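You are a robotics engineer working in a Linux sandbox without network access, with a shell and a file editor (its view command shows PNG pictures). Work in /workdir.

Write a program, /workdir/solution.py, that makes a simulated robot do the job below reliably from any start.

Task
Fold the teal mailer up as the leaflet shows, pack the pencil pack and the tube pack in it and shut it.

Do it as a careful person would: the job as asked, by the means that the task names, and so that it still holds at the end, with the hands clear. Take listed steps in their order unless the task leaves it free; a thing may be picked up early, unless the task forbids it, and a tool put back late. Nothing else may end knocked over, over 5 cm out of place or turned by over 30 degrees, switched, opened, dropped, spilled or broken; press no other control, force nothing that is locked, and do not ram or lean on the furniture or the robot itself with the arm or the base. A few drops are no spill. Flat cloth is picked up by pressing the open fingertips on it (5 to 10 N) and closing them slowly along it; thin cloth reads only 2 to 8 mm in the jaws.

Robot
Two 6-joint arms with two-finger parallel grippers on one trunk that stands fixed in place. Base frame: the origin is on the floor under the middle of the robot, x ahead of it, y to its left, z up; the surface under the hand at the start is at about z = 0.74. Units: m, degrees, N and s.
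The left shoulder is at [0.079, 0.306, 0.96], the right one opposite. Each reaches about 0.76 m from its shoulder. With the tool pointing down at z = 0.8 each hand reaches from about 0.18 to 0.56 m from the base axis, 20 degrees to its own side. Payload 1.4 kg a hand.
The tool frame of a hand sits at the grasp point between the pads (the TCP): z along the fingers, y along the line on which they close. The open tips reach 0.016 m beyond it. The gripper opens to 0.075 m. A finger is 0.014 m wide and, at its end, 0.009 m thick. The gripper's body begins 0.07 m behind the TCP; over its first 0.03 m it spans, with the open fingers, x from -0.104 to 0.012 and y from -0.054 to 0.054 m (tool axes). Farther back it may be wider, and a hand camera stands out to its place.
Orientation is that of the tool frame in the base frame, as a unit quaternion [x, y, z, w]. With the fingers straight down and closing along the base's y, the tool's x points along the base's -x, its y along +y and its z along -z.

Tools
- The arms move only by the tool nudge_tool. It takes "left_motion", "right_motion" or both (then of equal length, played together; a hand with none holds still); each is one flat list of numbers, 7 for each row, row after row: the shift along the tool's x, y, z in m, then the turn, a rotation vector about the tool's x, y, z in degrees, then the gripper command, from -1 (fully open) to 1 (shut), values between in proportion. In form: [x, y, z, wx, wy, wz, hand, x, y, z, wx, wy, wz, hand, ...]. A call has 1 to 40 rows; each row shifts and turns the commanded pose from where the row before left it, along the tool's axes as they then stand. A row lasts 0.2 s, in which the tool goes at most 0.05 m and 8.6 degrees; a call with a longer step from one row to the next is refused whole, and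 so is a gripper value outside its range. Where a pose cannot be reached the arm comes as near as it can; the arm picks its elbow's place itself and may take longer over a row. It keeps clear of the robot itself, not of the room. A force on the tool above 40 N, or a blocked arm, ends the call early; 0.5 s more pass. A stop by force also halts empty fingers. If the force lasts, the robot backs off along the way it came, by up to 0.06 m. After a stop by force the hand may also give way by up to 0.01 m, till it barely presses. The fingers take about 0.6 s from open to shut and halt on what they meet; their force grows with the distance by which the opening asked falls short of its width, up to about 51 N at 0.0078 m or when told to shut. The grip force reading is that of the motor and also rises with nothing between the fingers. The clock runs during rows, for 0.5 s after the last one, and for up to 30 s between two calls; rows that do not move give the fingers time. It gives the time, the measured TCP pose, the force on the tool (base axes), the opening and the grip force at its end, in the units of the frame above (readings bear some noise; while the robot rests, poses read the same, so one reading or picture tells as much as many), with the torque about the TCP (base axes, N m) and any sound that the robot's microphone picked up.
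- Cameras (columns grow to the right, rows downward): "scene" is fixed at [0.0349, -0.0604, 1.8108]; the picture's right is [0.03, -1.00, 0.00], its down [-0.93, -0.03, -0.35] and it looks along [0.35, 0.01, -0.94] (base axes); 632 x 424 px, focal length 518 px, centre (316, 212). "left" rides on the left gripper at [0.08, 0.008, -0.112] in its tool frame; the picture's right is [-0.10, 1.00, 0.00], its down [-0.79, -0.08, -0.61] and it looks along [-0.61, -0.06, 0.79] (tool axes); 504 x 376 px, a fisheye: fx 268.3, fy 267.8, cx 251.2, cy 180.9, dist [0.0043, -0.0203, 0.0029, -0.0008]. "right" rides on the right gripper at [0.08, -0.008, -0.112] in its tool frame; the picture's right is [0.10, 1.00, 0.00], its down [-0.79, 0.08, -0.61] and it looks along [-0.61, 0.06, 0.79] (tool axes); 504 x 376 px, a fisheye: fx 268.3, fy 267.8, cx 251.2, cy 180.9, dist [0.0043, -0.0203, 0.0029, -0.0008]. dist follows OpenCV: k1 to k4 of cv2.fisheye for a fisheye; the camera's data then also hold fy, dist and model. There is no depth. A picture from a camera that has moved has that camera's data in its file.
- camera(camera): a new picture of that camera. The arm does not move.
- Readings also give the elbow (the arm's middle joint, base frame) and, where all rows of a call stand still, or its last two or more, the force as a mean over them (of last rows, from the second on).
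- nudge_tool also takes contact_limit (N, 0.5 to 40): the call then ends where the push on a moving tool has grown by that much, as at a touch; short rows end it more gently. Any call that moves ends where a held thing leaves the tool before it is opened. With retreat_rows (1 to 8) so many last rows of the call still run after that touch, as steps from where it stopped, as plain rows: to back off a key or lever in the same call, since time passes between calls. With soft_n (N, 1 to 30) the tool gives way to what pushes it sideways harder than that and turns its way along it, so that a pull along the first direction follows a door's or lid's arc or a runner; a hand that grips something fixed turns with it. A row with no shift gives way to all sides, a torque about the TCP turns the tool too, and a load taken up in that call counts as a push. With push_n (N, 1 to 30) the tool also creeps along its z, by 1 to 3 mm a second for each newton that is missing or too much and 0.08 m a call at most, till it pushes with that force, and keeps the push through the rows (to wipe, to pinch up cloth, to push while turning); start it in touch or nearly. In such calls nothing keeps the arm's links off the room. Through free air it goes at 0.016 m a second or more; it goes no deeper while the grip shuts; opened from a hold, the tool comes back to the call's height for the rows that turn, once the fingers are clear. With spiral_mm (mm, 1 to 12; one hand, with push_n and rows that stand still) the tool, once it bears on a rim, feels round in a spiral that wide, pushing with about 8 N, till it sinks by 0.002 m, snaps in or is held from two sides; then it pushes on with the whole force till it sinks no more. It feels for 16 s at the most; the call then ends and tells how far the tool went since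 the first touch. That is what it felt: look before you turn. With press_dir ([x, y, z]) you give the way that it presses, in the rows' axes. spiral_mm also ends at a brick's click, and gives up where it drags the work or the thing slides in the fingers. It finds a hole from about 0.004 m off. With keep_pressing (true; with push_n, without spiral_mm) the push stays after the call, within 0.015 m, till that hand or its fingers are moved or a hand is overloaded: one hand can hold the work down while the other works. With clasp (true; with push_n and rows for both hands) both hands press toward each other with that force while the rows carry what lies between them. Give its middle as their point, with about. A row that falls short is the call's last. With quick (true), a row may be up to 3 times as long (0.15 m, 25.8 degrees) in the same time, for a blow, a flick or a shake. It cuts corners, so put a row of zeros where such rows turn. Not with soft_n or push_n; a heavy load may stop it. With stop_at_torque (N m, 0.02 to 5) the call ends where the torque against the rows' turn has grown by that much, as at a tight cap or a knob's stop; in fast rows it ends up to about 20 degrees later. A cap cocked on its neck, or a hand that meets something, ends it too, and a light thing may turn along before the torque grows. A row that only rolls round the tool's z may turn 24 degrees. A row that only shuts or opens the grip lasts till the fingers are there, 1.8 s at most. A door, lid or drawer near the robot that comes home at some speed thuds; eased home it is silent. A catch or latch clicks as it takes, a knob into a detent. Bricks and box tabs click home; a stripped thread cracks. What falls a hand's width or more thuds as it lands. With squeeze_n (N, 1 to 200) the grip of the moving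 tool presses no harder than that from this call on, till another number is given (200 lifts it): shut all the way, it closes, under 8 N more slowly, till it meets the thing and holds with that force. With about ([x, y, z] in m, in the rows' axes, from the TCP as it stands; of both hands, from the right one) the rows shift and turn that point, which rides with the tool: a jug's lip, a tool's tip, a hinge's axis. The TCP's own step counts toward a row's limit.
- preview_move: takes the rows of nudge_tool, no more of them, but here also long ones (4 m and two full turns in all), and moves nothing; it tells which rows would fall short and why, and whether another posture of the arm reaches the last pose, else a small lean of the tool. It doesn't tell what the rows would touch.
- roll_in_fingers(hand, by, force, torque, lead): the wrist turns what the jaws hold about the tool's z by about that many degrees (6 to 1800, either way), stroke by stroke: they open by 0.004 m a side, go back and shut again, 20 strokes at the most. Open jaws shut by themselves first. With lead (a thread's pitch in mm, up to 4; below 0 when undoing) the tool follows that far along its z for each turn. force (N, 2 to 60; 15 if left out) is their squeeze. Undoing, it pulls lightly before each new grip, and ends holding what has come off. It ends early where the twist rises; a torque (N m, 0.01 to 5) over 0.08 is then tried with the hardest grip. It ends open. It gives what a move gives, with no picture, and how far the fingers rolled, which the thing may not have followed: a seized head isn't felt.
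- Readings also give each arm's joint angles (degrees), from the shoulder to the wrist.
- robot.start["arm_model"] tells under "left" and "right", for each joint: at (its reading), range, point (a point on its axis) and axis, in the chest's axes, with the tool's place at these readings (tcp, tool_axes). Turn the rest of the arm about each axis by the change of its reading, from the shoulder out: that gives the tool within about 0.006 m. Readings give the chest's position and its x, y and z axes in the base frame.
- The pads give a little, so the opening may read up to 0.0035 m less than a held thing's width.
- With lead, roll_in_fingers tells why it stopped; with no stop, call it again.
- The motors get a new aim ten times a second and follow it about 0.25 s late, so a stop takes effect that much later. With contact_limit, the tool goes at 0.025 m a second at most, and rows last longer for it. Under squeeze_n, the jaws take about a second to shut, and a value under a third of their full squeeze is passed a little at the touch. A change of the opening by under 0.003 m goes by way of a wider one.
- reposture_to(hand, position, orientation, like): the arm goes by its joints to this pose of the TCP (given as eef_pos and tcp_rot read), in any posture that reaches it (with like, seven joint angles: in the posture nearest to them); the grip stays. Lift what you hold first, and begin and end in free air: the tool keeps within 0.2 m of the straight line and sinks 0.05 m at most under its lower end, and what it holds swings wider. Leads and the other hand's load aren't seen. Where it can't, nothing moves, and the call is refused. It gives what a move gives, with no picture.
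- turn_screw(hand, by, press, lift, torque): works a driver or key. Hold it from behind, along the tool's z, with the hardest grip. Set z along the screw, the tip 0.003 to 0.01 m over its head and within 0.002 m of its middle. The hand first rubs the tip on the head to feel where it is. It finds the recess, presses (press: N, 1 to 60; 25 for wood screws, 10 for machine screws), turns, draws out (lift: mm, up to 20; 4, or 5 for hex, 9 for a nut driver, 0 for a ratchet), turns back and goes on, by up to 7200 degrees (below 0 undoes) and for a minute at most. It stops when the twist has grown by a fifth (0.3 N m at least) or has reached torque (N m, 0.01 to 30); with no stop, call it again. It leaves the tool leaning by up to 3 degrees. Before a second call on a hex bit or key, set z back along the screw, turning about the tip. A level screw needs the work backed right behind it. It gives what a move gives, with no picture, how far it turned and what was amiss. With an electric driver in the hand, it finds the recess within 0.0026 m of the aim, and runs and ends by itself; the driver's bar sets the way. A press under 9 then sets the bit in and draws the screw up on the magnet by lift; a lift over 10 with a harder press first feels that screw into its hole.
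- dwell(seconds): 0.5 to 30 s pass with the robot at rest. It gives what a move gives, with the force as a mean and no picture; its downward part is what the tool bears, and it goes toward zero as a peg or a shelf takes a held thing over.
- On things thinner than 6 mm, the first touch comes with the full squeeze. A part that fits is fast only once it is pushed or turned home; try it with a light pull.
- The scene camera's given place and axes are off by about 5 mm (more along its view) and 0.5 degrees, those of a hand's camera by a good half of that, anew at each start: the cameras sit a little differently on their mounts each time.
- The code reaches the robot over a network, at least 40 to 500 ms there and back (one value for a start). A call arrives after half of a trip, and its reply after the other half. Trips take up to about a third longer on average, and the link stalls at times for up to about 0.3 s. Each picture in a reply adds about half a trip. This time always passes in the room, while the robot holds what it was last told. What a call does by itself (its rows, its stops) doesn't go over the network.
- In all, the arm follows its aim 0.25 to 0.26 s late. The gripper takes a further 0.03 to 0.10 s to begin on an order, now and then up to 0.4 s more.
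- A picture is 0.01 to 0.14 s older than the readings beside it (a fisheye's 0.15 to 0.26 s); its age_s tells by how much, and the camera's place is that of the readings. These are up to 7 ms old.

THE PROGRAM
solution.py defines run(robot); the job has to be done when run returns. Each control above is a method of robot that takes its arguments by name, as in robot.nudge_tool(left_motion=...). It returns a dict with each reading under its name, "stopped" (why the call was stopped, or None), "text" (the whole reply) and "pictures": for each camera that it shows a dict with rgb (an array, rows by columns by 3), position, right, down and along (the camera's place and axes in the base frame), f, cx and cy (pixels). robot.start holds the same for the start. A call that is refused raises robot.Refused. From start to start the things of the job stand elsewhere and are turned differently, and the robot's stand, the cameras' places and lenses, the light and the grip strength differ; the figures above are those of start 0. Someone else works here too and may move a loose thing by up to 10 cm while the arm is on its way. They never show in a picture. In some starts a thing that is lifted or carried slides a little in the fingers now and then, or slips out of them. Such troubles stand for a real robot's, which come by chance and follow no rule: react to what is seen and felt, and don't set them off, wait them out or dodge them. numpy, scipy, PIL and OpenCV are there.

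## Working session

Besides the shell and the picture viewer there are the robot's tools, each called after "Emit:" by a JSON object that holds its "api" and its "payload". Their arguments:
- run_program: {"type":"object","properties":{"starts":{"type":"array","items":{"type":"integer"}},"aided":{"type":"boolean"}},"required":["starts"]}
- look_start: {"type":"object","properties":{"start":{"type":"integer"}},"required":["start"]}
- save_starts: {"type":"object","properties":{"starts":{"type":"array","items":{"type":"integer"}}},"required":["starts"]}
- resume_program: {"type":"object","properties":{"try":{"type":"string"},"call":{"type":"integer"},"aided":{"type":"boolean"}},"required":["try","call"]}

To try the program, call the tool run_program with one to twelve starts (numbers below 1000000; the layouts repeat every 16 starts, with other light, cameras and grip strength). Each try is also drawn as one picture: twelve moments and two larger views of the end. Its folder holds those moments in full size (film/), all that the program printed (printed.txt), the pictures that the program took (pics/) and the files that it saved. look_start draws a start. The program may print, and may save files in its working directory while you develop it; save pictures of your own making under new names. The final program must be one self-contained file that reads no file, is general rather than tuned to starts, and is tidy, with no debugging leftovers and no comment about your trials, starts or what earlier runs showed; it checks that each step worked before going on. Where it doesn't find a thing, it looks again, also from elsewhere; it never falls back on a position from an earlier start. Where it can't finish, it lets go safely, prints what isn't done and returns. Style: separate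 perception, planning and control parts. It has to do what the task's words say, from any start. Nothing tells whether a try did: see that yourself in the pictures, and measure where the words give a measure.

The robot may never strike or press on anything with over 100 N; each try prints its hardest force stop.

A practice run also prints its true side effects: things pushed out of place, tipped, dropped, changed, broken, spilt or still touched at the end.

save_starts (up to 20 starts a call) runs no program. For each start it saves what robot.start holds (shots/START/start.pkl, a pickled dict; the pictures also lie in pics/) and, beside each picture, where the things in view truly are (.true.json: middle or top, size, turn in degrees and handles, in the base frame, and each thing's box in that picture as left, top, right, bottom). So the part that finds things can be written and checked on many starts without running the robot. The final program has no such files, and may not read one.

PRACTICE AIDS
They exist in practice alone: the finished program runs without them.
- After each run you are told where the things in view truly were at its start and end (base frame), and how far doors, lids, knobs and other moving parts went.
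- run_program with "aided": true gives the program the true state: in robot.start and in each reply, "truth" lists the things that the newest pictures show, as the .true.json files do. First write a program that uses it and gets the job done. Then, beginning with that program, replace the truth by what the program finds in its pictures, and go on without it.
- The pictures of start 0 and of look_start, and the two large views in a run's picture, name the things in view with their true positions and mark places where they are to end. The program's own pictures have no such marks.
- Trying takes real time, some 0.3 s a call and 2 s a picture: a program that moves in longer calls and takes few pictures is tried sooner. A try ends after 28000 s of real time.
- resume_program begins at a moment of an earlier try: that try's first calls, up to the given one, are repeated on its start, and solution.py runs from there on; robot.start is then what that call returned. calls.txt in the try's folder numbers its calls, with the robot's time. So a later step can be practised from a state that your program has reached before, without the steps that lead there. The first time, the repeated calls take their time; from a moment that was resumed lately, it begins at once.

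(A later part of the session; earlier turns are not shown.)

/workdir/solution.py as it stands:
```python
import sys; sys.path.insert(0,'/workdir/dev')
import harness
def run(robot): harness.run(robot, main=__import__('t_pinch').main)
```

```bash
cd /workdir; cat src/e_job.py src/b4_plans.py
```

```text
from d_skills import *
# ======================================================================================
# The job
# ======================================================================================


class Job:
    """The steps in their order. Each one looks at how things stand, so it can be begun again after a setback."""

    ATTEMPTS = 8

    def __init__(self, robot):
        self.rig = rig = Rig(robot)
        self.flaps, self.sides, self.packs, self.lid = Flaps(rig), Sides(rig), Packs(rig), Lid(rig)
        self.stations, self.holding, self.doubled, self.latched = None, False, set(), set()
        self.done = 0

    def steps(self):
        return [("find the things", self.find_things),
                ("stand the front wall", self.front_wall),
                ("stand the back wall", self.back_wall),
                ("fold the first side wall", lambda: self.side_wall(-self.stations.side)),
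                ("fold the second side wall", lambda: self.side_wall(self.stations.side)),
                ("click the side walls home", self.latch),
                *((f"put the {pack.name} in", lambda pack=pack: self.put_in(pack)) for pack in PACKS),
                ("shut the lid", self.shut)]

    def run(self):
        steps_ = self.steps()
        while self.done < len(steps_) and self.attempt(*steps_[self.done]):
            self.done += 1
        self.withdraw()
        if self.done < len(steps_):
            print("Not done: " + "; ".join(name for name, _ in steps_[self.done:]))

    def attempt(self, name, step):
        for attempt in range(self.ATTEMPTS):
            try:
                if attempt:
                    self.withdraw()
                    self.rig.belief.disturb(0.02, 8)
                    self.survey()
                step()
                return True
            except Setback as setback:
                print(f"Setback while trying to {name}: {setback}")
        return False

    def withdraw(self):
        """Let go of everything and bring both hands to their perches, as far as they can get there."""
        rig, self.holding = self.rig, False
        for hand, arm in rig.arms.items():
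            arm.way = Way(arm.pose, arm.way.opening)
            if arm.pose[2, 3] < TABLE + 0.21:
                with contextlib.suppress(Setback):
                    rig.let_go(hand, min(arm.width + 0.024, OPEN), 0.07, 0.02)
        for hand in HANDS * 2:
            with contextlib.suppress(Setback):
                rig.retire(hand)

    def survey(self):
        """Look at the mailer with the hands out of the way."""
        for spot in PERCHES:
            self.rig.retire(spot=spot)
            if any([self.rig.look(hand) for hand in HANDS]):
                return
        raise Setback("the mailer is not to be seen")

    def find_things(self):
        rig, belief = self.rig, self.rig.belief
        for spot in PERCHES:
            rig.retire(spot=spot)
            views = [rig.view(camera) for camera in ("scene", *HANDS)]
            found = sorted(((*locate_mailer(rig.sighting(view)), view) for view in views), key=lambda option: -option[1])
            if found[0][1] > 0.35:
                break
        belief.expect_place(found[0][0], 0.02, 5)
        rig.room.chart([rig.sighting(found[0][2])])
        views = [view for _, _, view in found if rig.learn(view)]
        need(views, "the mailer is not to be seen")
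        rig.room.leaflet = np.zeros((0, 2))
        rig.room.chart([rig.sighting(view) for view in views])
        for pack in PACKS:
            self.find(pack, views)

    def find(self, pack, views=()):
        """Where a pack lies on the table, looking from one place after another till it is seen clearly."""
        rig = self.rig

        def more_views():
            yield from views
            for spot in PERCHES[bool(views):]:
                rig.retire(spot=spot)
                yield from (rig.view(camera) for camera in ("scene", *HANDS))

        if pack not in rig.room.packs:
            best, quality = None, 0.5
            for view in more_views():
                best, quality = max((best, quality), find_pack(rig.sighting(view), pack, rig.room), key=lambda option: option[1])
                if quality > 0.8:
                    break
            need(best is not None, f"the {pack.name} is not to be seen")
            rig.room.packs[pack] = best
        return rig.room.packs[pack]

    def park(self, pack, area):
        rig = self.rig

        def plan(P):
            places, points = parking_places(pack, P, area, rig.room), np.vstack([rig.belief.points(), rig.room.points(pack)])
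            return plan_transfer(pack, P, places, points, 0.07) or plan_transfer(pack, P, places, points, 0.07, True)

        self.packs.set_aside(pack, self.find(pack), plan)

    def clear_the_way(self, hop):
        """Set aside the packs that the mailer would run into."""
        area = working_area(self.rig.M, hop.path, self.stations, self.rig.room)
        for pack in PACKS:
            if distance_to(area, pack, self.find(pack)) < 0.02:
                self.park(pack, area)

    def bring(self, station, shift=0.035, degrees=9):
        """Carry the mailer to a station, with its front wall up far enough to be taken from above."""
        rig = self.rig
        for _ in range(6):
            if self.stations and rig.belief.angle("front") >= Handle.STANDING:
                distance, angle = apart(rig.M, getattr(self.stations, station))
                if distance < shift and angle < degrees:
                    return
            choices = [self.stations] if self.stations else [Stations(rig.room, side) for side in (1, -1)]
            goals = [getattr(stations, station) for stations in choices]
            hop, goal = Porter(rig.belief, rig.room).plan(rig.M, goals)
            self.stations = next(stations for stations, option in zip(choices, goals) if option is goal)
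            if station == "front":
                self.clear_the_way(hop)
            rig.retire(OTHER[(hop.pinch or hop.handle).hand])
            self.flaps.hop(hop)
        raise Setback("the mailer does not get to its working place")

    def front_wall(self):
        if self.rig.belief.angle("front") < 64:
            self.bring("front")
            self.rig.retire(HAND_AT[-self.stations.side])
            self.flaps.crease_front(self.stations)
            need(self.rig.look(HAND_AT[-self.stations.side]) or self.rig.look("scene"), "the mailer is not to be seen")
        need(self.rig.belief.angle("front") >= 64, "the front wall does not stay up")

    def back_wall(self):
        if self.rig.belief.angle("back") < 74:
            self.bring("back")
            self.flaps.crease_back(self.stations.side)
            self.survey()
        need(self.rig.belief.angle("back") >= 74, "the back wall does not stay up")

    def side_wall(self, side):
        rig, sides, first = self.rig, self.sides, -side not in self.doubled
        if not self.holding:
            self.bring("sides", 0.025, 6)
            rig.retire(HAND_AT[side])
            sides.hold_front(-side, 58, 9, 25, 10) if first else sides.hold_wall(-side)
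        clicks = rig.clicks
        if rig.belief.angle("outer" + TAG[side]) < 25:
            for wall in ("front", "back"):
                sides.turn_ear(side, wall)
            if first:
                sides.stand_back_wall(side)
        sides.roll_wall(side)
        self.doubled.add(side)
        if rig.clicks > clicks:
            self.latched.add(side)
        if first:
            sides.stay_on_wall(side)
        self.holding = first
        for hand in (HAND_AT[-side],) if first else HANDS:
            rig.let_go(hand)

    def latch(self):
        for side in (1, -1):
            self.rig.retire(HAND_AT[-side])
            for _ in range(2):
                if self.sides.press_ridge(side) or side in self.latched:
                    self.latched.add(side)
                    break

    def put_in(self, pack):
        """Bring a pack to its berth, and again if it lies in the way of the lid's flaps."""
        rig, room = self.rig, self.rig.room
        for attempt in range(4):
            if pack not in room.packed and in_mailer(inverse(rig.M) @ self.find(pack)):
                P = inverse(rig.M) @ room.packs.pop(pack)
                room.packed[pack] = shifted(P, UP * (pack.berth[2] - P[2, 3]))
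            inside = pack in room.packed
            if inside and (berthed(pack, room.packed[pack]) or attempt > 1):
                return
            P, opening = (rig.M @ room.packed[pack], pack.size[1] + 0.016) if inside else (room.packs[pack], 0.07)

            def plan(P):
                return plan_transfer(pack, P, [rig.M @ pose(pack.berth)], np.vstack([rig.belief.points(), room.leaflet_points()]), opening)

            if plan(P):
                room.packed.pop(pack, None)
                self.packs.stow(pack, P, plan, opening)
            elif inside:
                return
            else:
                self.park(pack, rig.belief.points()[:, :2])
        need(pack in room.packed, f"the {pack.name} cannot be brought into the mailer")

    def shut(self):
        rig, lid = self.rig, self.lid
        if rig.belief.angle("lid") < 83:
            rig.retire("right")
            self.sides.hold_front(-1, 38, 22, 20, 8)
            hold = inverse(rig.M) @ rig.arms["left"].way.T
            rig.move("left", [Way(rig.M @ hold), Way(self.stations.lid @ hold)], 0.012, 4)
            rig.move("left", Way(self.stations.lid @ hold, force=-8 * UP))
            rig.belief.expect_place(self.stations.lid, 4 * MM, 2)
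            lid.stand()
            rig.let_go("left")
            lid.turn_wing(LEFT_WING)
            rig.let_go("right", 0.024, 0.11)
            lid.turn_wing(RIGHT_WING)
            lid.leave_wing(RIGHT_WING)
            lid.lower()
            self.survey()
        need(rig.belief.angle("lid") >= 83, "the lid does not stay shut")


def run(robot):
    Job(robot).run()
from b3_strokes import *

HOME = np.eye(4)
DEPTH = 18


class Stations:
    """Where the mailer lies for each part of the work; for side 1 the right hand folds the long walls."""

    def __init__(self, room, side):
        def ahead(wish, clearance):
            return min(max(wish, room.edge + 0.08), room.foot - clearance)

        self.side = side
        self.front = table_pose(ahead(0.36, 0.225), -0.10 * side, -90 - 85 * side)
        self.back = table_pose(ahead(0.38, 0.225), -0.03 * side, -90 - 90 * side)
        self.sides = table_pose(ahead(0.40, 0.22), 0, -90)
        self.lid = table_pose(ahead(0.395, 0.22), 0.025, -100)


def apart(A, B):
    """The distance and the turn between two poses on the table."""
    return np.linalg.norm(A[:2, 3] - B[:2, 3]), abs(wrap(yaw_of(A) - yaw_of(B)))


def slide(M, goal, shape, room):
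    """Poses along the table from M to the goal that keep a mailer of this shape off the leaflet."""
    distance, degrees = apart(M, goal)
    count, poses = max(int(distance / 0.03), int(degrees / 10)) + 1, []
    for t in np.arange(1, count + 1) / count:
        S = table_pose(*(M[:2, 3] * (1 - t) + goal[:2, 3] * t), yaw_of(M) + t * wrap(yaw_of(goal) - yaw_of(M)))
        beyond = (shape @ S[0, :3] - 0.8 * shape[:, 2]).max() + S[0, 3] - room.foot + 0.012
        poses.append(shifted(S, -EX * max(beyond, 0)))
    return poses


class Hop:
    """One carry of the mailer by a flap, which is first pinched up if it lies flat."""

    def __init__(self, pinch, handle, standing, angle, path, margin):
        self.pinch, self.handle, self.standing, self.angle, self.path, self.margin = pinch, handle, standing, angle, path, margin


class Porter:
    """Plans how the mailer is carried to a goal by its flaps, in one hop or by way of a second hold."""

    PLACES = {"front": (-60, -30, 30, 60), "tuck": (-35, 0, 35), "inner+": (-30, 0, 30), "inner-": (-30, 0, 30)}
    COST = {"front": 0.0, "tuck": 0.4, "inner+": 0.5, "inner-": 0.5}

    def __init__(self, belief, room):
        self.room, self.ways = room, {}
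        self.angles = {name: belief.angle(name) for name in self.PLACES} if belief.angle("back") < 20 else {"front": belief.angle("front")}
        self.places = self.PLACES if len(self.angles) > 1 else {"front": (-30, 30)}
        self.shape = apply(inverse(belief.place()), belief.points())
        self.handles = {name: [Handle(name, hand, sense, along, pitch) for hand in HANDS for sense in (1, -1)
                               for along in self.places[name] for pitch in (-20, 0, 20)] for name in self.angles}

    def margin(self, handle, M, make, *settings):
        key = (handle, make.__name__, settings)
        if key not in self.ways:
            ways = make(HOME, *settings)
            self.ways[key] = sum(ways.values(), []) if isinstance(ways, dict) else ways if isinstance(ways, list) else [ways]
        return least_comfort(handle.hand, self.ways[key], M)

    def pinch(self, name, M):
        """The best handle for pinching a flap up with both fingers over the table, and its margin."""
        def margin(handle):
            tips = apply(M @ handle.frame, np.array([[handle.root, 0, 0], [handle.length + 14, 0, 0]]) * MM)[:, 0]
            support = min(tips.min() - self.room.edge, self.room.foot - 0.02 - tips.max()) / MM
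            least = support if support < 0 else min(support, self.margin(handle, M, handle.pinch_ways))
            return min(least, 10 + least / 100) if handle.pitch else least

        return max(((margin(handle), handle) for handle in self.handles[name]), key=lambda option: option[0])

    def holds(self, name, angle, M):
        """The ways to get hold of a flap at M, as hops that go nowhere yet."""
        margin, pinch = self.pinch(name, M) if angle < 14 else (90, None)
        if margin <= 0:
            return []
        standing, angle = angle >= Handle.STANDING, round(angle) if angle >= 14 else 25
        hops = [Hop(pinch, handle, standing, held, [], min(margin, self.margin(handle, M, handle.entry, angle, DEPTH, standing)))
                for handle in self.handles[name] for held in ((88,) if standing or name == "front" else (62, 88))]
        return [hop for hop in hops if hop.margin > 0]

    def along(self, hop, path):
        margin = hop.margin
        for M in path[::-2]:
            margin = min(margin, self.margin(hop.handle, M, hop.handle.held, hop.angle, DEPTH))
            if margin < 0:
                break
        return Hop(hop.pinch, hop.handle, hop.standing, hop.angle, path, margin)

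    def cost(self, hop, onward=90):
        margin = min(hop.margin, onward)
        strain = 0.3 * (hop.handle.name != "front" and hop.angle > 62) + abs(hop.handle.pitch) / 200
        return self.COST[hop.handle.name] + strain + 8 / min(margin - 1, 25) if margin > 2 else np.inf

    def stopovers(self, M, goal):
        turn_by = wrap(yaw_of(goal) - yaw_of(M))
        for yaw in yaw_of(M) + np.sign(turn_by) * np.arange(0, abs(turn_by) + 1, 15):
            for x in (0.35, 0.39, 0.43, 0.47):
                for y in (-0.15, -0.075, 0, 0.075, 0.15):
                    path = slide(M, table_pose(x, y, yaw), self.shape, self.room)
                    points = apply(path[-1], self.shape)[:, 0]
                    if points.mean() > self.room.edge + 0.05 and points.min() > 0.12:
                        yield path

    def plan(self, M, goals):
        """The cheapest first hop, and the goal that it leads to."""
        holds = [hop for name, angle in self.angles.items() for hop in self.holds(name, angle, M)]
        options = []
        for goal in goals:
            path = slide(M, goal, self.shape, self.room)
            hops = [self.along(hop, path) for hop in holds]
            options += [(self.cost(hop) + (hop.handle.name != "front"), hop, goal) for hop in hops if hop.handle.name == "front"]
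        if min((option[0] for option in options), default=np.inf) > 1.3:
            for goal in goals:
                for path in self.stopovers(M, goal):
                    hops = [hop for hop in (self.along(hop, path) for hop in holds) if hop.margin > 2]
                    rest = slide(path[-1], goal, self.shape, self.room)
                    for by_front in {hop.handle.name == "front" for hop in hops}:
                        second = self.holds("front", 45 if by_front else self.angles["front"], path[-1])
                        onward = max((self.along(hop, rest).margin for hop in second), default=0)
                        further = 0 if onward > 2 else 3 + apart(path[-1], goal)[1] / 30
                        options += [(1 + further + len(path) / 100 + self.cost(hop, 90 if further else onward), hop, goal)
                                    for hop in hops if (hop.handle.name == "front") == by_front]
        for cost, hop, goal in sorted(options, key=lambda option: option[0]):
            if cost < np.inf and self.clear(hop, M):
                return hop, goal
        raise Setback("no hand can carry the mailer from where it lies")

    def clear(self, hop, M):
        leaflet = self.room.leaflet_points()
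        ways = hop.handle.entry(M, 45 if hop.standing else 25, DEPTH, hop.standing)["near"]
        ways += [hop.handle.held(S, hop.angle, DEPTH) for S in hop.path] + (hop.pinch.pinch_ways(M) if hop.pinch else [])
        return all(thing_gap(way.T, way.opening, leaflet) > 0.01 for way in ways)


def working_area(M, path, stations, room):
    """Points on the table that the mailer and the fingers will pass over."""
    flat = mailer_points(HOME, np.zeros(len(PANELS) - 1))[::3]
    cross = np.vstack([flat[abs(flat[:, 1]) < 0.06], cuboid((-245, 245), (-30, 0, 30), (0,))])
    poses = [M] + path + slide(path[-1], stations.front, flat, room) + slide(stations.front, stations.back, flat, room)
    areas = [apply(S, flat) for S in poses] + [apply(stations.back, cuboid((-40, 0, 40), (300,), (0,)))]
    return np.vstack(areas + [apply(S, cross) for S in slide(stations.back, stations.sides, cross, room)])[:, :2]


def distance_to(area, pack, P):
    return cKDTree(area).query(pack.points(P)[:, :2])[0].min()


def parking_places(pack, P, area, room):
    """Places on the pack's side of the table, clear of the area and handy for its hand, the best first."""
    side = np.sign(P[1, 3]) or 1
    taken = np.vstack([area, room.points(but=pack)[:, :2]])
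    places = [table_pose(x, y * side, yaw) for x in np.arange(max(room.edge + 0.08, 0.34), 0.56, 0.04)
              for y in (0.26, 0.31, 0.36, 0.41, 0.46) for yaw in (0, 45, 90, 135)]
    tree = cKDTree(taken)

    def merit(Q):
        gap = tree.query(pack.points(Q)[:, :2])[0].min()
        return 8 * min(gap, 0.06) - np.hypot(Q[0, 3] - 0.42, abs(Q[1, 3]) - 0.33)

    return sorted(places, key=merit, reverse=True)[:12]


def in_mailer(P):
    return abs(P[0, 3]) < 0.07 and abs(P[1, 3]) < 0.045


def berthed(pack, P):
    """Whether a pack, given in the mailer's frame, leaves room for the wings and the tuck flap."""
    u, v, _ = pack.points(P).T / MM
    return -64 < u.min() and u.max() < 70 and -27 < v.min() and v.max() < 45


class Transfer:
    """A hand's pose in a pack's frame before and after the jaws shut, and its pose where it sets the pack down."""

    def __init__(self, hand, pick, grip, place, margin):
        self.hand, self.pick, self.grip, self.place, self.margin = hand, pick, grip, place, margin


def plan_transfer(pack, P, places, points, opening, awkward=False):
    """The best way to move a pack to one of the places; awkward grips, askew or off its middle, only if allowed."""
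    def margin(hand, T, width):
        least = min(comfort(hand, Way(T)), comfort(hand, Way(shifted(T, UP * 0.07))), 25)
        return least if least < 3 else min(least, 2 * thing_gap(T, width, points) / MM)

    options = []
    for hand, roll, pitch, skew, along in itertools.product(
            HANDS, (0, 180), (-25, -10, 0, 10, 25), (0, -15, 15, -30, 30)[:1 + 4 * awkward], (0, -0.25, 0.25)[:1 + 2 * awkward]):
        R = aim(0, 0, roll) @ turn(EY, pitch)
        grip = pose([along * pack.size[0], 0, 0.006 + 0.007 * sind(abs(pitch))] - R[:, 2] * TIP, R)
        pick = pose(R=turn(UP, skew)) @ grip
        first = margin(hand, P @ pick, opening)
        strain = abs(pitch) / 10 + abs(skew) / 3 + 16 * abs(along)
        for rank, half_turn in itertools.product(range(len(places) if first > 3 else 0), (0, 180)):
            place = places[rank] @ pose(R=turn(UP, half_turn)) @ grip
            if KINEMATICS[hand].margin(place) > 3:
                options.append((first - strain - rank / 2, Transfer(hand, pick, grip, place, first)))
    best, best_score = None, -np.inf
    for bound, transfer in sorted(options, key=lambda option: -option[0]):
        if bound < best_score:
            break
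        second = margin(transfer.hand, transfer.place, pack.size[1] + 0.008)
        score = bound - max(transfer.margin - second, 0)
        if second > 3 and score > best_score:
            best, best_score = transfer, score
    return best
```

```bash
cd /workdir; cat dev/harness.py dev/t_pinch.py dev/mk.sh dev/show.sh dev/ed.py; ls; ls runs 2>/dev/null | tail -30
```

```text
"""dev harness: logs truth against belief, saves views and states"""
import os
for v in ('OMP_NUM_THREADS','OPENBLAS_NUM_THREADS'): os.environ[v]='1'
import sys,pickle,copyreg,time,traceback,inspect,os
sys.path.insert(0,'/workdir/dev')
import program as pg
from program import *
from PIL import Image
cv2.setNumThreads(1)
NAMES={'front wall':'front','back wall':'back','lid':'lid','tuck flap':'tuck'}
for a,t in (('right','+'),('left','-')):
    NAMES.update({f'{a} front ear':'front ear'+t,f'{a} back ear':'back ear'+t,f'{a} lid wing':'wing'+t,f'{a} outer wall':'outer'+t,f'{a} wall top':'top'+t,f'{a} inner wall':'inner'+t})
SHORT=lambda k:k.replace('front ear','fe').replace('back ear','be').replace('outer','out').replace('inner','in')
def get_pack(n): return next(p for p in PACKS if p.name==n)
copyreg.pickle(Pack,lambda p:(get_pack,(p.name,)))
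f0=lambda v:'['+' '.join('%.0f'%x for x in v)+']'
def overlay(s,x,o=None,match=None,scale=1.25,text=''):
    if o is None: o,_=s.outline(x); match=np.ones(len(o.pixels))
    im=s.picture.rgb.copy(); edge=cv2.Canny(s.clear.astype(np.uint8)*255,50,100)>0; im[edge]=(90,90,255)
    im=cv2.resize(im,None,fx=scale,fy=scale,interpolation=cv2.INTER_CUBIC)
    for p,m,c in zip(o.pixels,match,o.crease):
        cv2.circle(im,tuple(int(round(a)) for a in (p+.5)*scale-.5),1,((255,255,0) if not c else (255,255,255)) if m>.4 else (255,0,0),-1)
    cv2.putText(im,text,(4,14),0,.5,(255,255,0)); return im
def sheet(ims,cols,out):
    h=max(i.shape[0] for i in ims); w=max(i.shape[1] for i in ims); S=np.zeros((h*((len(ims)+cols-1)//cols),w*cols,3),np.uint8)
    for k,i in enumerate(ims): S[k//cols*h:k//cols*h+i.shape[0],k%cols*w:k%cols*w+i.shape[1]]=i
    Image.fromarray(S).save(out)
class Stop(BaseException): pass
SKIP={'need','move_together','call','_take','go','view','look','learn','attempt','run','<lambda>','<listcomp>','<genexpr>','hooked'}
def where():
    f=sys._getframe(1); out=[]
    while f:
        if f.f_code.co_filename.endswith(('program.py','solution.py')) and f.f_code.co_name not in SKIP and f.f_code.co_qualname!='Rig.move': out.append((f.f_code.co_name,f.f_lineno-f.f_code.co_firstlineno))
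        f=f.f_back
    return '<'.join('%s:%d'%o if k==0 else o[0] for k,o in enumerate(out[:2]))
class Spy:
    def __init__(s,r):
        s.r=r; s.start=r.start; s.n=0; s.ang={}; s.shown={}; s.M=None; s.tilt=0; s.things={}; s.last=r.start; s.Refused=r.Refused; s.rig=None
        s.file=open('log.txt','w',buffering=1); s.note(r.start); s.pics={}; s.pending=None; s.wall={}
    def say(s,*a): print(*a,file=s.file)
    def note(s,res):
        s.fresh=set()
        for t in res.get('truth',[]):
            n=t['name'].replace('teal mailer ',''); s.things[n]=t
            if n in NAMES: s.ang[NAMES[n]]=t['now']; s.fresh.add(NAMES[n])
            if n=='teal mailer': s.M=table_pose(*t['centre'][:2],t['yaw']); s.tilt=t['tilt']
        if 'left_eef_pos' in res: s.last=res
    def packs(s):
        out=''
        for p in PACKS:
            t=s.things.get(p.name)
            if t and s.M is not None:
                c=np.array(t['centre']); l=apply(inverse(s.M),c)
                out+=' %s%s'%(p.name[:3],f0([*l*1e3,wrap(t['yaw']-yaw_of(s.M),180),t.get('tilt',0)])+'in' if np.hypot(*l[:2])<.09 else f0([*c*1e3,t['yaw'],t.get('tilt',0)]))
        return out
    def state(s,full=False):
        if s.M is None: return ''
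        ang=' '.join('%s=%.0f%s'%(SHORT(k),v,'' if k in s.fresh else '*') for k,v in sorted(s.ang.items()) if (abs(v)>1.5 if full else abs(v-s.shown.get(k,0))>1.5))
        s.shown.update({k:v for k,v in s.ang.items() if abs(v-s.shown.get(k,0))>1.5})
        pk=s.packs(); new=full or pk!=s.shown.get('pk'); s.shown['pk']=pk
        return f0([*s.M[:2,3]*1e3,yaw_of(s.M)])+('' if not s.tilt else 'tilt%d'%s.tilt)+' '+ang+(pk if new else '')
    def __getattr__(s,k):
        def call(**kw):
            w0=time.time()
            try: res=getattr(s.r,k)(**kw)
            except s.r.Refused as e: s.n+=1; s.say(s.n,where(),'REFUSED',e); raise
            s.n+=1; s.note(res); s.wall[k]=s.wall.get(k,0)+time.time()-w0
            extra={a:b for a,b in res.items() if b and not a.startswith(('left_','right_','chest','left joints','right joints')) and a not in('taken','time','text','pictures','truth','stops so far')}
            if k=='camera': s.pics[kw['camera']]=(s.n,res['pictures'][kw['camera']])
            else: s.pending=(s.n,where(),[h for h in HANDS if h+'_motion' in kw],extra)
            return {a:b for a,b in res.items() if a!='truth'}
        return call
def hook(cls,name):
    def deco(fn):
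        orig=getattr(cls,name)
        def hooked(*a,**k): return fn(orig,*a,**k)
        setattr(cls,name,hooked)
    return deco
def install(cfg,spy):
    @hook(Rig,'_take')
    def _(orig,rig,reply):
        want={h:a.way for h,a in rig.arms.items()}
        try: return orig(rig,reply)
        finally:
            n,w,hands,extra=spy.pending; M=rig.M; out=[]
            for h,a in rig.arms.items():
                if h in hands or np.linalg.norm(want[h].force)>3:
                    p=want[h].point; now=apply(inverse(M)@a.pose,p); wish=apply(inverse(M)@want[h].T,p)
                    out.append('|%s%s e%s r%s F%s w%.1f'%(h[0].upper(),f0(now*1e3),f0((now-wish)*1e3),f0(np.degrees(M[:3,:3].T@log_rot(a.pose[:3,:3]@want[h].T[:3,:3].T))),f0(M[:3,:3].T@a.force),a.width*1e3))
            spy.say(n,w,'t%.0f/%.0f'%(reply['time'],time.time()-cfg['t0']),spy.state(),*out,extra or '')
    @hook(Rig,'view')
    def _(orig,rig,camera):
        v=orig(rig,camera); v.n,data=spy.pics[camera]; v.camera=camera
        os.makedirs('views',exist_ok=True)
        pickle.dump(dict(data=data,arms=v.arms,hand=v.hand,mount=v.mount,belief=rig.belief,room=rig.room,ang=dict(spy.ang),fresh=spy.fresh,M=spy.M,tilt=spy.tilt,things=dict(spy.things),where=where()),open('views/%03d.pkl'%v.n,'wb'))
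        return v
    orig_track=pg.track
    def track(belief,view,*a):
        t0=time.process_time(); fit=orig_track(belief,view,*a); dt=time.process_time()-t0
        b=copy.deepcopy(belief); b.x,b.P=fit.x,fit.P; err=''
        if spy.M is not None:
            D=inverse(spy.M)@b.place()
            err='dM'+f0([*D[:2,3]*1e3,yaw_of(D)])+' '+' '.join('%s %.0f/%.0f'%(SHORT(k),b.angle(k),v) for k,v in sorted(spy.ang.items()) if abs(b.angle(k)-v)>4 and (k in spy.fresh))
        spy.say('  ',view.n,'LOOK',view.camera,where(),'good' if fit.good else 'sound' if fit.sound else 'BAD','n%.0f s%.2f a%.2f'%(fit.support,fit.share,fit.agreement),'loc'+f0(fit.x[40:43]*1e3),err,fit.amiss or '','%.1fs'%dt)
        Image.fromarray(overlay(fit.sighting,fit.x,fit.outline,fit.match,1.25 if view.hand else 1,'%d %s'%(view.n,where()))).save('views/%03d.jpg'%view.n,quality=88)
        return fit
    pg.track=track
    orig_find=pg.find_pack
    def find_pack(sighting,pack,*a,**k):
        t0=time.process_time(); P,q=orig_find(sighting,pack,*a,**k); t=spy.things.get(pack.name)
        spy.say('  ',spy.n,'PACK',pack.name,sighting.hand,where(),'q%.2f'%q,f0([*P[:3,3]*1e3,yaw_of(P)]),'err'+f0([*(P[:2,3]-t['centre'][:2])*1e3,wrap(yaw_of(P)-t['yaw'],180)]) if t else '','%.1fs'%(time.process_time()-t0))
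        return P,q
    pg.find_pack=find_pack
    @hook(Room,'chart')
    def _(orig,room,s): orig(room,s); spy.say('   ROOM edge %.3f foot %.3f'%(room.edge,room.foot),room.leaflet[:2,1].round(2))
    @hook(Porter,'plan')
    def _(orig,porter,M,goals):
        t0=time.process_time(); hop,goal=orig(porter,M,goals); d=lambda h:h and (h.name,h.hand,h.sense,h.along,h.pitch)
        spy.say('   HOP pinch',d(hop.pinch),'hold',d(hop.handle),hop.standing,hop.angle,'to',f0([*hop.path[-1][:2,3]*1e3,yaw_of(hop.path[-1])]),'goal',f0([*goal[:2,3]*1e3,yaw_of(goal)]),'margin %.0f'%hop.margin,'%.1fs'%(time.process_time()-t0))
        return hop,goal
    @hook(Setback,'__init__')
    def _(orig,e,*a):
        orig(e,*a); e.where=where()
    @hook(Job,'attempt')
    def _(orig,job,name,step):
        save(job,spy,'step%d.pkl'%job.done); line='STEP %d %s call %d t%.0f wall %.0f'%(job.done,name,spy.n,spy.last['time'],time.time()-cfg['t0'])
        spy.say(line,spy.state(True)); cfg['trail'].append('%d@%d'%(job.done,spy.n))
        if job.done>=cfg.get('until',99): raise Stop()
        def watched():
            try: return step()
            except Setback as e:
                spy.say('SETBACK',e.where,e); print('call',spy.n,e.where,spy.state(True)); cfg['setbacks']=cfg.get('setbacks',0)-1
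                if cfg['setbacks']<0: print('SETBACK',e); raise Stop()
                raise
        return orig(job,name,watched)
    for cls,names in ((Flaps,'pinch clamp hop crease_front crease_back'),(Sides,'hold_front hold_wall turn_ear stand_back_wall roll_wall press_ridge'),(Lid,'stand turn_wing lower press_down')):
        for name in names.split():
            def wrapper(orig,obj,*a,name=name,**k):
                save(cfg['job'],spy,'s%03d_%s.pkl'%(spy.n,name),a); return orig(obj,*a,**k)
            if hasattr(cls,name): hook(cls,name)(wrapper)
def save(job,spy,name,args=()):
    robot,job.rig.robot=job.rig.robot,None
    pickle.dump(dict(job=job,n=spy.n,ang=spy.ang,M=spy.M,things=spy.things,args=args),open(name,'wb')); job.rig.robot=robot
def run(robot,**cfg):
    spy=Spy(robot); spy.say(time.ctime()); cfg['t0']=time.time(); cfg['trail']=[]; install(cfg,spy)
    try:
        if cfg.get('resume'):
            d=pickle.load(open('/workdir/runs/'+cfg['resume'],'rb')); job=d['job']; job.rig.robot=spy; spy.n=d['n']
            spy.ang={**d['ang'],**spy.ang}; spy.things={**d['things'],**spy.things}; spy.M=d['M'] if spy.M is None else spy.M
            if 'left_eef_pos' in robot.start:
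                for a in job.rig.arms.values(): a.take(robot.start)
            else: spy.last=dict(time=0)
        else: job=Job(spy)
        cfg['job']=job; job.spy_args=d.get('args') if cfg.get('resume') else None
        cfg.get('main',Job.run)(job)
    except Stop: pass
    except Exception:
        tb=traceback.format_exc(); spy.say(tb); print(tb[-900:])
    spy.say('END',spy.state(True)); print('END',' '.join(cfg['trail']),'n',spy.n,'t%.0f wall%.0f'%(spy.last['time'],time.time()-cfg['t0']),spy.state(True))
    spy.say('wall',{k:round(v) for k,v in spy.wall.items()},'cpu %.0f'%time.process_time(),'rss',__import__('resource').getrusage(0).ru_maxrss//1000)
from harness import *
def tip_up(rig,handle,M,v,spy,partial=False):
    hand,arm=handle.hand,rig.arms[handle.hand]; N=v['N']; log=[]
    def P(x,w,lift=0.,press=0,heel=handle.HEEL,opening=75): return handle.way(M,x,w,v['lean']-lift*(handle.lift+v['lean']),heel,opening,(0,-press),lift**2)
    def note(): log.append('%.0f/%.1f/%.0f'%(spy.ang.get(handle.name,-99)+(spy.ang.get('top'+handle.name[-1],0) if 'inner' in handle.name else 0),arm.width*1e3,np.linalg.norm(arm.force)))
    rig.move(hand,P(handle.root,10),shift=0.004)
    x=handle.root-0.7*(handle.where(M,arm.pose,handle.HEEL)[0]-handle.root)
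    rig.move(hand,P(x,3,press=1),shift=0.002)
    rig.move(hand,P(handle.where(M,arm.pose,handle.HEEL)[0],2,press=N)); note()
    rig.expect(20,{handle.name:15})
    x,w=handle.where(M,arm.pose,handle.HEEL); log.append('x%.0f'%(x-handle.root))
    try:
        rig.move(hand,P(x,w,0,N,handle.HEEL+2.5,handle.length+v['o1']),hold=4,squeeze_n=v['S1']); note()
        for lifts,deg,S,o in (([v['t1']],0.9,v['S1'],v['o2']),(np.arange(2,7)/6*(.5 if partial else 1),v['deg'],v['S2'],-6)):
            heel=-(arm.width/2+FINGER)/MM; x,w=handle.where(M,arm.pose,heel)
            rig.move(hand,[P(x,w,t,N,heel,handle.length+o) for t in lifts],degrees=deg,squeeze_n=S); note()
        heel=-(arm.width/2+FINGER)/MM; x,w=handle.where(M,arm.pose,heel); t=.5 if partial else 1
        rig.move(hand,P(x,w,t,N/2,heel),hold=2,squeeze_n=200)
        rig.move(hand,[P(x,w,k*t,0,heel) for w,k in ((3,1),(25,0.85),(40,0.1))],shift=0.02); note()
    except Setback as e:
        log.append('STOP '+str(e)[:40]); rig.let_go(hand,.075,.05)
    rig.belief.disturb(3*MM,2)
    return ' '.join(log)
VAR=dict(A=dict(lean=3.5,N=25,S1=12,S2=16,o1=-2,o2=-4,t1=.2,deg=4.5),B=dict(lean=5,N=23,S1=11,S2=16,o1=1,o2=-2,t1=.22,deg=4.5))
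def main(job):
    rig=job.rig; spy=rig.robot; job.find_things(); k=int(abs(spy.start['left_force'][0]*10+spy.start['right_eef_pos'][1]*1e4))
    for name in ('front','tuck','inner+','inner-'):
        margin,handle=Porter(rig.belief,rig.room).pinch(name,rig.M)
        if margin<3: continue
        pts=rig.room.points()
        if min(thing_gap(w.T,w.opening,pts) for w in handle.pinch_ways(rig.M))<.005: continue
        try:
            rig.retire(OTHER[handle.hand])
            M=rig.approach(handle.hand,lambda M:[handle.pinching(M,handle.root,w) for w in (60,22)],squeeze_n=200)
            k+=1; v='AB'[k%2]; partial='inner' in name
            print(name,v,handle.hand[0],'m%.0f'%margin,tip_up(rig,handle,M,VAR[v],spy,partial))
            if partial or spy.ang.get(name,0)<12: print('  again',tip_up(rig,handle,M,VAR[v],spy))
        except Setback as e: print(name,'setback',str(e)[:80])
    rig.retire()
    a=rig.arms['left']; T=perch('left',.33,.25,.97).T
    r=spy.r.reposture_to(hand='left',position=[round(float(x),4) for x in T[:3,3]],orientation=[float(x) for x in Rotation.from_matrix(T[:3,:3]).as_quat()])
    spy.say('REPOSTURE',T[:3,3],r['text'][:900])
    for s in (1,-1):
        r=spy.r.nudge_tool(left_motion=[0,0,0,0,0,0,-1]*2); spy.say(r['left_eef_pos'],r['left_tcp_rot'])
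        for d in (s,-s):
            r=spy.r.nudge_tool(left_motion=[.015*d,.015*d,.015*d,0,0,0,-1]*2+[0,0,0,0,0,0,-1]*2)
        spy.say(r['left_eef_pos'],r['left_tcp_rot'])
#!/bin/bash
# usage: mk.sh "until=2, setbacks=0"
cd /workdir; python dev/build.py
cat > solution.py <<E2
import sys; sys.path.insert(0,'/workdir/dev')
import harness
def run(robot): harness.run(robot, $1)
E2
cd dev; python -c "import harness"
#!/bin/bash
# show.sh RUN FROM TO
cut -c1-230 /workdir/runs/$1/log.txt | sed -n "/^ *${2:-1} /,/^ *${3:-9999} /p" | sed 's/ r\[-\?[01] -\?[01] -\?[01]\]//g; s/ e\[-\?[012] -\?[012] -\?[012]\]//g; s/ F\[-\?[012] -\?[012] -\?[012]\]//g; s/<[a-z_]* t/ t/; s/ loc\[-\?[012] -\?[012] -\?[012]\]//'
def sub(p,*pairs):
    p='/workdir/'+p; s=open(p).read()
    for a,b in zip(pairs[::2],pairs[1::2]):
        assert s.count(a)==1,(p,a,s.count(a)); s=s.replace(a,b)
    open(p,'w').write(s)
def cut(p,a,b,new):
    p='/workdir/'+p; s=open(p).read(); assert s.count(a)==1,(a,s.count(a)); i=s.index(a); j=s.index(b,i+1) if b else len(s)
    open(p,'w').write(s[:i]+new+s[j:])
dev
old
pics
runs
shots
solution.py
src
start0
tmp
060_start11
061_start11
062_start11
063_start11
064_start11
065_start11
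066_start11
067_start11
068_start11
069_start11
071_start11
071_start3
072_start11
072_start3
073_start3
074_start0
074_start14
074_start7
075_start0
075_start1
075_start10
075_start12
075_start13
075_start15
075_start2
075_start4
075_start5
075_start6
075_start8
075_start9
```

```bash
cd /workdir; cat src/a_geometry.py
```

```text
"""Fold the teal mailer, pack the two packs in it and shut it."""
import contextlib
import copy
import itertools
import math

import cv2
import numpy as np
from scipy.ndimage import map_coordinates
from scipy.optimize import least_squares
from scipy.spatial import ConvexHull, cKDTree
from scipy.spatial.transform import Rotation

# ======================================================================================
# Geometry
# ======================================================================================

HANDS = ("left", "right")
SIDE = {"left": 1.0, "right": -1.0}
OTHER = {"left": "right", "right": "left"}
EX, EY, UP = np.eye(3)
MM = 1e-3
TABLE = 0.74
TIP = 0.016


def sind(a):
    return np.sin(np.radians(a))


def cosd(a):
    return np.cos(np.radians(a))


def wrap(a, period=360.0):
    return (a + period / 2) % period - period / 2


def unit(v):
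    v = np.asarray(v, float)
    return v / (np.linalg.norm(v, axis=-1, keepdims=True) + 1e-12)


def exp_rot(v):
    t = float(np.sqrt(v[0] ** 2 + v[1] ** 2 + v[2] ** 2)) + 1e-12
    k = np.array([[0, -v[2], v[1]], [v[2], 0, -v[0]], [-v[1], v[0], 0]]) / t
    return np.eye(3) + np.sin(t) * k + (1 - np.cos(t)) * k @ k


def log_rot(R):
    return Rotation.from_matrix(R).as_rotvec()


def turn(axis, degrees):
    return exp_rot(unit(axis) * np.radians(degrees))


def pose(p=(0, 0, 0), R=np.eye(3)):
    T = np.eye(4)
    T[:3, :3], T[:3, 3] = R, p
    return T


def inverse(T):
    return pose(-T[:3, :3].T @ T[:3, 3], T[:3, :3].T)


def apply(T, points):
    return np.asarray(points, float) @ T[:3, :3].T + T[:3, 3]


def shifted(T, d):
    return pose(T[:3, 3] + d, T[:3, :3])


def nudged(T, twist):
    """T shifted by twist[:3] and turned about its own origin by twist[3:], in outer axes."""
    return pose(T[:3, 3] + twist[:3], exp_rot(twist[3:]) @ T[:3, :3])


def frame(z, x):
    z = unit(z)
    x = unit(x - z * np.dot(x, z))
    return np.column_stack([x, np.cross(z, x), z])


def table_pose(x, y, yaw):
    return pose([x, y, TABLE], turn(UP, yaw))


def yaw_of(T):
    return float(np.degrees(np.arctan2(T[1, 0], T[0, 0])))


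def between(A, B, t):
    R = A[:3, :3] @ exp_rot(t * log_rot(A[:3, :3].T @ B[:3, :3]))
    return pose(A[:3, 3] * (1 - t) + B[:3, 3] * t, R)


def steps(A, B, shift, degrees):
    angle = np.degrees(np.linalg.norm(log_rot(A[:3, :3].T @ B[:3, :3])))
    return max(1, int(np.ceil(max(np.linalg.norm(A[:3, 3] - B[:3, 3]) / shift, angle / degrees) - 1e-9)))


class Kinematics:
    """One arm's joint chain, all joints at zero, and its closed-form inverse."""

    LOW = np.radians([-148, -88, 2, -88, 2, -118])
    HIGH = np.radians([173, 118, 175, 88, 178, 118])

    def __init__(self, hand):
        s = self.side = SIDE[hand]
        y = 0.3 * s
        self.shoulder = np.array([0.06, y, 0.96])
        self.points = np.array([[0.06, y, 0.92], [0.08, y, 0.96], [0.08, y, 1.224],
                                [0.02, y, 1.469], [0.02, y, 1.543], [0.02, y, 1.543]])
        self.axes = np.array([[0, 0, -s], [0, 1, 0], [0, 1, 0], [0, 1, 0], [-s, 0, 0], [0, 1, 0]], float)
        self.tool = pose([0.064, y - s * 0.1663, 1.543], [[1, 0, 0], [0, 0, -s], [0, s, 0]])

    def chain(self, q):
        """The tool pose, and a point on each joint's axis with that axis."""
        T, points, axes = np.eye(4), [], []
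        for p, a, angle in zip(self.points, self.axes, q):
            points.append(apply(T, p))
            axes.append(T[:3, :3] @ a)
            R = exp_rot(a * angle)
            T = T @ pose(p - R @ p, R)
        return T @ self.tool, np.array(points), np.array(axes)

    def forward(self, q):
        return self.chain(q)[0]

    def jacobian(self, q):
        T, points, axes = self.chain(q)
        return np.vstack([np.cross(axes, T[:3, 3] - points).T, axes.T])

    def solve(self, T):
        """Joint angles for a tool pose, or None beyond the arm's length."""
        s = self.side
        x, z = T[:3, 0].tolist(), T[:3, 2].tolist()
        wrist = (T[:3, 3] - 0.1663 * T[:3, 2] - 0.044 * T[:3, 0] - self.shoulder).tolist()
        azimuth = math.atan2(wrist[1], wrist[0])
        ca, sa = math.cos(azimuth), math.sin(azimuth)
        pitch = math.atan2(ca * z[0] + sa * z[1], z[2]) % (2 * math.pi)
        cp, sp = math.cos(pitch), math.sin(pitch)
        r, h = math.hypot(wrist[0], wrist[1]) - 0.02 - 0.074 * sp, wrist[2] - 0.074 * cp
        upper, fore, crank = 0.264, math.hypot(0.06, 0.245), math.atan2(0.06, 0.245)
        c = (r * r + h * h - upper ** 2 - fore ** 2) / (2 * upper * fore)
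        if abs(c) > 1:
            return None
        elbow = math.acos(c)
        lift = math.atan2(r, h) - math.atan2(fore * math.sin(elbow), upper + fore * c)
        sway = math.acos(min(max(s * (sa * z[0] - ca * z[1]), -1), 1))
        ahead, aside = ca * x[0] + sa * x[1], ca * x[1] - sa * x[0]
        roll = math.atan2(-s * aside * math.sin(sway) - (sp * ahead + cp * x[2]) * math.cos(sway), cp * ahead - sp * x[2])
        return np.array([-s * azimuth, lift, elbow + crank, pitch - lift - elbow - crank, sway, roll])

    def slack(self, q):
        """Degrees left to the nearest joint limit or to a stretched elbow."""
        return math.degrees(min(np.minimum(q - self.LOW, self.HIGH - q).min(), q[2] - 0.4))

    def margin(self, T):
        q = self.solve(T)
        return -90.0 if q is None else self.slack(q)


KINEMATICS = {hand: Kinematics(hand) for hand in HANDS}


# ======================================================================================
# The mailer: u runs along its length, v toward the lid, w up
# ======================================================================================

CARD = 3 * MM
HALF_LENGTH = 88 * MM
TAG, HAND_AT = {1: "+", -1: "-"}, {1: "right", -1: "left"}
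SPANS = {"lid": (-60, 100), "front ear": (-25, 105), "back ear": (-60, 105), "wing": (-20, 180)}


class Panel:
    """A convex piece of the blank. Its outline (mm) begins and ends on its crease."""

    def __init__(self, name, parent, outward, outline, creases=()):
        self.name, self.parent = name, parent
        self.span = np.radians(SPANS.get(name.strip("+-"), (-8, 120)))
        self.outline = np.column_stack([np.array(outline) * MM, np.zeros(len(outline))])
        self.hinge = (self.outline[0] + self.outline[-1]) / 2
        self.axis = np.cross([*outward, 0.0], UP)
        self.middle = self.outline.mean(0)
        self.along = unit(np.roll(self.outline, -1, 0) - self.outline)
        self.normals = np.cross(self.along, UP)
        self.normals *= np.sign(((self.outline - self.middle) * self.normals).sum(1))[:, None]
        self.creases = {len(outline) - 1, *creases}

    def contains(self, points, margin=0.0):
        return (points @ self.normals.T - (self.outline * self.normals).sum(1) < margin).all(-1)


def _panels():
    def symmetric(half):
        return half + [(-u, v) for u, v in reversed(half)]

    corner = [(49 + 22 * cosd(a), 238 + 22 * sind(a)) for a in (0, 30, 60, 90)]
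    panels = [
        Panel("floor", None, (1, 0), symmetric([(88, -51.5), (88, 51.5)]), (0, 1, 2)),
        Panel("front", "floor", (0, -1), symmetric([(85, -51.5), (85, -109.5)]), (0, 2)),
        Panel("back", "floor", (0, 1), symmetric([(85, 51.5), (85, 109.5)]), (0, 1, 2)),
        Panel("lid", "back", (0, 1), symmetric([(77, 109.5), (77, 209)]), (0, 1, 2)),
        Panel("tuck", "lid", (0, 1), symmetric([(71, 209)] + corner)),
    ]
    ear = [(85, 55), (130, 55), (130, 92), (108, 107), (85, 107)]
    wing = [(77, 114), (85, 116), (95, 121), (105, 129), (115, 140), (125, 154), (125, 186), (77, 203)]
    for s, tag in TAG.items():
        def add(name, parent, outline, creases=()):
            panels.append(Panel(name + tag, parent, (s, 0), [(s * u, v) for u, v in outline], creases))

        add("front ear", "front", [(u, -v) for u, v in ear])
        add("back ear", "back", ear)
        add("wing", "lid", wing)
        add("outer", "floor", [(88, -53), (146.3, -53), (146.3, 53), (88, 53)], (1,))
        add("top", "outer" + tag, [(146.3, -49.5), (153, -49.5), (153, 49.5), (146.3, 49.5)], (1,))
        add("inner", "top" + tag, [(153, -49.5), (209.5, -47), (209.5, 47), (153, 49.5)])
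    return panels


PANELS = _panels()
INDEX = {panel.name: k for k, panel in enumerate(PANELS)}
PARENT = [INDEX.get(panel.parent, -1) for panel in PANELS]


def panel_poses(M, angles):
    """For each panel, the motion from the flat blank's mid-plane to its place; angles in radians."""
    poses = [M @ pose([0, 0, CARD / 2])]
    for panel, parent, angle in zip(PANELS[1:], PARENT[1:], angles):
        R = exp_rot(panel.axis * angle)
        poses.append(poses[parent] @ pose(panel.hinge - R @ panel.hinge, R))
    return np.array(poses)


def carried_by():
    """Which panels (rows) each crease (columns) carries."""
    table = np.zeros((len(PANELS), len(PANELS)), bool)
    for k in range(1, len(PANELS)):
        table[k] = table[PARENT[k]]
        table[k, k] = True
    return table[:, 1:]


CARRIED = carried_by()


def _panel_samples(panel, spacing=12 * MM):
    low, high = panel.outline.min(0), panel.outline.max(0)
    grid = np.array([[u, v, 0] for u in np.arange(low[0], high[0], 2 * spacing) for v in np.arange(low[1], high[1], 2 * spacing)])
    borders = [np.linspace(a, b, int(np.linalg.norm(b - a) / spacing) + 1, endpoint=False)
               for a, b in zip(panel.outline, np.roll(panel.outline, -1, 0))]
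    return np.vstack([grid[panel.contains(grid)]] + borders)


PANEL_SAMPLES = [_panel_samples(panel) for panel in PANELS]


def mailer_points(M, angles):
    return np.vstack([apply(T, samples) for T, samples in zip(panel_poses(M, angles), PANEL_SAMPLES)])
```

```bash
cd /workdir; grep -n "crease_back" runs/074_start7/log.txt | cut -c1-220 | tail -14; echo; for r in 074_start14 074_start0 073_start3 072_start11; do echo $r; grep "crease_back" runs/$r/log.txt | tail -7 | cut -c1-150; done
```

```text
144:127 crease_back:9<back_wall t325/668 [362 -36 -179]  |L[22 -24 -2] e[2 -4 -5] r[-1 -0 -0] F[-0 -2 23] w0.0 
147:130 clamp:10<crease_back t332/683 [362 -36 -179]  |L[22 -25 -2] e[2 -4 -5] r[-1 -0 -0] F[-1 -1 22] w0.0 |R[3 248 8] e[3 -0 1] r[-0 -0 -0] F[0 0 0] w35.8 
148:131 clamp:11<crease_back t334/691 [362 -37 -179] lid=3 tuck=58 |L[22 -24 -2] e[2 -4 -5] r[-1 -0 -0] F[0 -3 21] w0.0 |R[0 222 34] e[0 -3 3] r[-1 0 0] F[-4 1 0] w1.6 
149:132 crease_back:15<back_wall t338/704 [363 -40 -179] back=40 tuck=8 |L[22 -22 -2] e[2 -1 -5] r[-1 -0 0] F[1 -2 20] w0.0 |R[-2 193 129] e[-2 3 -2] r[1 0 0] F[-1 -2 -2] w1.6 
150:133 crease_back:17<back_wall t340/708 [363 -40 -179] back=33 tuck=22 |L[22 -22 -2] e[2 -1 -5] r[-1 -0 0] F[1 -1 21] w0.0 |R[0 191 132] e[0 2 -2] r[1 -0 0] F[1 0 1] w39.7 
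151:134 crease_back:18<back_wall t341/713 [363 -40 -179] tuck=24 |L[22 -22 -2] e[2 -1 -5] r[-1 -0 0] F[2 -2 21] w0.0 |R[2 150 89] e[2 2 -4] r[1 -1 -0] F[1 -0 1] w39.7 
152:135 crease_back:19<back_wall t343/715 [363 -40 -179] back=39 lid=6 tuck=0 |L[22 -22 -2] e[2 -1 -5] r[-1 -0 0] F[2 -2 20] w0.0 |R[2 149 89] e[2 0 -4] r[0 -0 -0] F[-0 2 2] w1.9 
153:136 crease_back:22<back_wall t346/721 [363 -40 -179] back=140 be+=-9 be-=-9 lid=-71 |L[21 -22 -2] e[1 -1 -5] r[-1 -0 0] F[2 -1 21] w0.0 |R[4 33 107] e[4 3 7] r[1 -0 0] F[7 5 11] w1.9 
154:137 crease_back:24<back_wall t347/722 [363 -40 -179] back=148 be+=-28 be-=-28 lid=-77 |L[21 -22 -2] e[1 -1 -5] r[-1 -0 0] F[0 -1 20] w0.0 |R[5 26 101] e[5 2 7] r[1 -0 0] F[5 6 17] w1.9 
155:138 crease_back:24<back_wall t348/724 [363 -40 -179] back=159 be+=-68 be-=-68 lid=-88 |L[21 -22 -2] e[1 -1 -5] r[-1 -0 0] F[1 -1 21] w0.0 |R[5 20 91] e[5 -0 3] r[0 -0 1] F[6 5 17] w1.9 
156:139 crease_back:24<back_wall t349/726 [363 -40 -179] back=162 be+=-79 be-=-79 lid=-90 |L[21 -22 -2] e[1 -1 -5] r[-1 -0 0] F[0 -1 21] w0.0 |R[6 18 87] e[6 1 4] r[0 -1 0] F[3 9 26] w2.1 
157:140 crease_back:25<back_wall t352/731 [363 -40 -179] back=92 be+=-39 lid=-36 |L[21 -22 -2] e[2 -1 -5] r[-1 -0 0] F[1 -3 21] w0.0 |R[2 93 121] e[2 0 -0] r[0 -0 0] F[-3 -1 -0] w2.1 
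158:141 crease_back:26<back_wall t354/733 [363 -40 -179] back=82 lid=-39 tuck=12 |L[21 -22 -2] e[2 -1 -5] r[-1 -0 0] F[0 -1 22] w0.0 |R[1 94 122] e[1 2 0] r[-0 0 0] F[0 0 1] w69.8 
159:142 crease_back:27<back_wall t357/735 [363 -40 -179] be-=-39 |L[19 -18 104] e[-1 3 1] r[1 -1 0] F[-0 0 -1] w0.0 |R[-1 150 199] e[-1 3 1] r[0 0 0] F[0 0 -0] w69.8 

074_start14
91 crease_back:22<back_wall t250/530 [393 -40 179] back=141 be+=-11 front=56 lid=-73 |L[19 -31 -3] e[0 -9 -6] r[-2 -1 1] F[-0 0 20] w0.0 |R[0 32 110] 
92 crease_back:24<back_wall t251/533 [393 -40 179] back=147 be+=-27 be-=-27 lid=-77 |L[19 -31 -3] e[0 -9 -6] r[-2 -1 1] F[-1 -0 20] w0.0 |R[1 25 105] 
93 crease_back:24<back_wall t252/537 [393 -40 179] back=159 be+=-69 be-=-69 lid=-88 |L[19 -31 -3] e[0 -9 -6] r[-2 -1 1] F[-0 0 19] w0.0 |R[1 18 95] e[
94 crease_back:24<back_wall t253/541 [393 -40 179] back=162 be+=-79 be-=-79 lid=-90 |L[19 -31 -3] e[0 -9 -6] r[-2 -1 1] F[0 -1 20] w0.0 |R[2 16 91] e[
95 crease_back:25<back_wall t256/553 [393 -40 179] back=94 be+=-40 lid=-40 |L[20 -31 -3] e[0 -8 -6] r[-2 -1 1] F[0 -1 21] w0.0 |R[-1 92 124] e[-1 -1 3
96 crease_back:26<back_wall t258/557 [393 -40 179] back=82 tuck=11 |L[20 -31 -3] e[0 -8 -6] r[-2 -1 1] F[1 -1 21] w0.0 |R[-0 92 124] e[-0 -1 3] r[-1 1
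97 crease_back:27<back_wall t261/565 [393 -40 179] be-=-40 front=60 |L[16 -26 102] e[-1 -2 -1] r[0 -1 1] F[1 -1 -2] w0.0 |R[1 147 200] e[1 1 1] r[-0 0
074_start0
073_start3
87 crease_back:22<back_wall t230 [390 -43 180] back=142 be+=-12 lid=-73 |L[24 -33 -4] e[4 -12 -8] r[-3 -0 0] F[-1 0 22] w0.2 |R[1 31 110] e[1 1 10] r[
88 crease_back:24<back_wall t231 [390 -43 180] back=148 be+=-29 be-=-29 lid=-78 |L[24 -33 -4] e[3 -12 -8] r[-3 -0 0] F[-0 -1 22] w0.2 |R[1 25 106] e[1
89 crease_back:24<back_wall t232 [390 -43 180] back=161 be+=-75 be-=-75 lid=-89 |L[24 -33 -4] e[3 -12 -8] r[-3 -0 0] F[-1 -1 24] w0.2 |R[1 18 94] e[1 
90 crease_back:24<back_wall t234 [390 -43 180] be+=-79 be-=-79 |L[24 -33 -4] e[3 -12 -8] r[-3 -0 0] F[-1 -2 24] w0.2 |R[2 17 91] e[2 -0 7] r[-0 -0 1] 
91 crease_back:25<back_wall t237 [390 -43 180] back=95 be+=-40 front=63 lid=-40 |L[24 -33 -4] e[4 -12 -8] r[-3 -0 0] F[1 -2 25] w0.2 |R[-1 91 123] e[-
92 crease_back:26<back_wall t239 [390 -43 180] back=84 tuck=11 |L[24 -33 -4] e[4 -12 -8] r[-3 -0 0] F[-0 -2 24] w0.2 |R[-1 91 123] e[-1 -2 2] r[-0 0 0
93 crease_back:27<back_wall t242 [390 -44 179] be-=-40 |L[17 -25 103] e[-3 -3 0] r[-0 0 0] F[-0 -0 -2] w0.2 |R[-1 148 199] e[-1 1 1] r[0 0 -0] F[0 -0 
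072_start11
```

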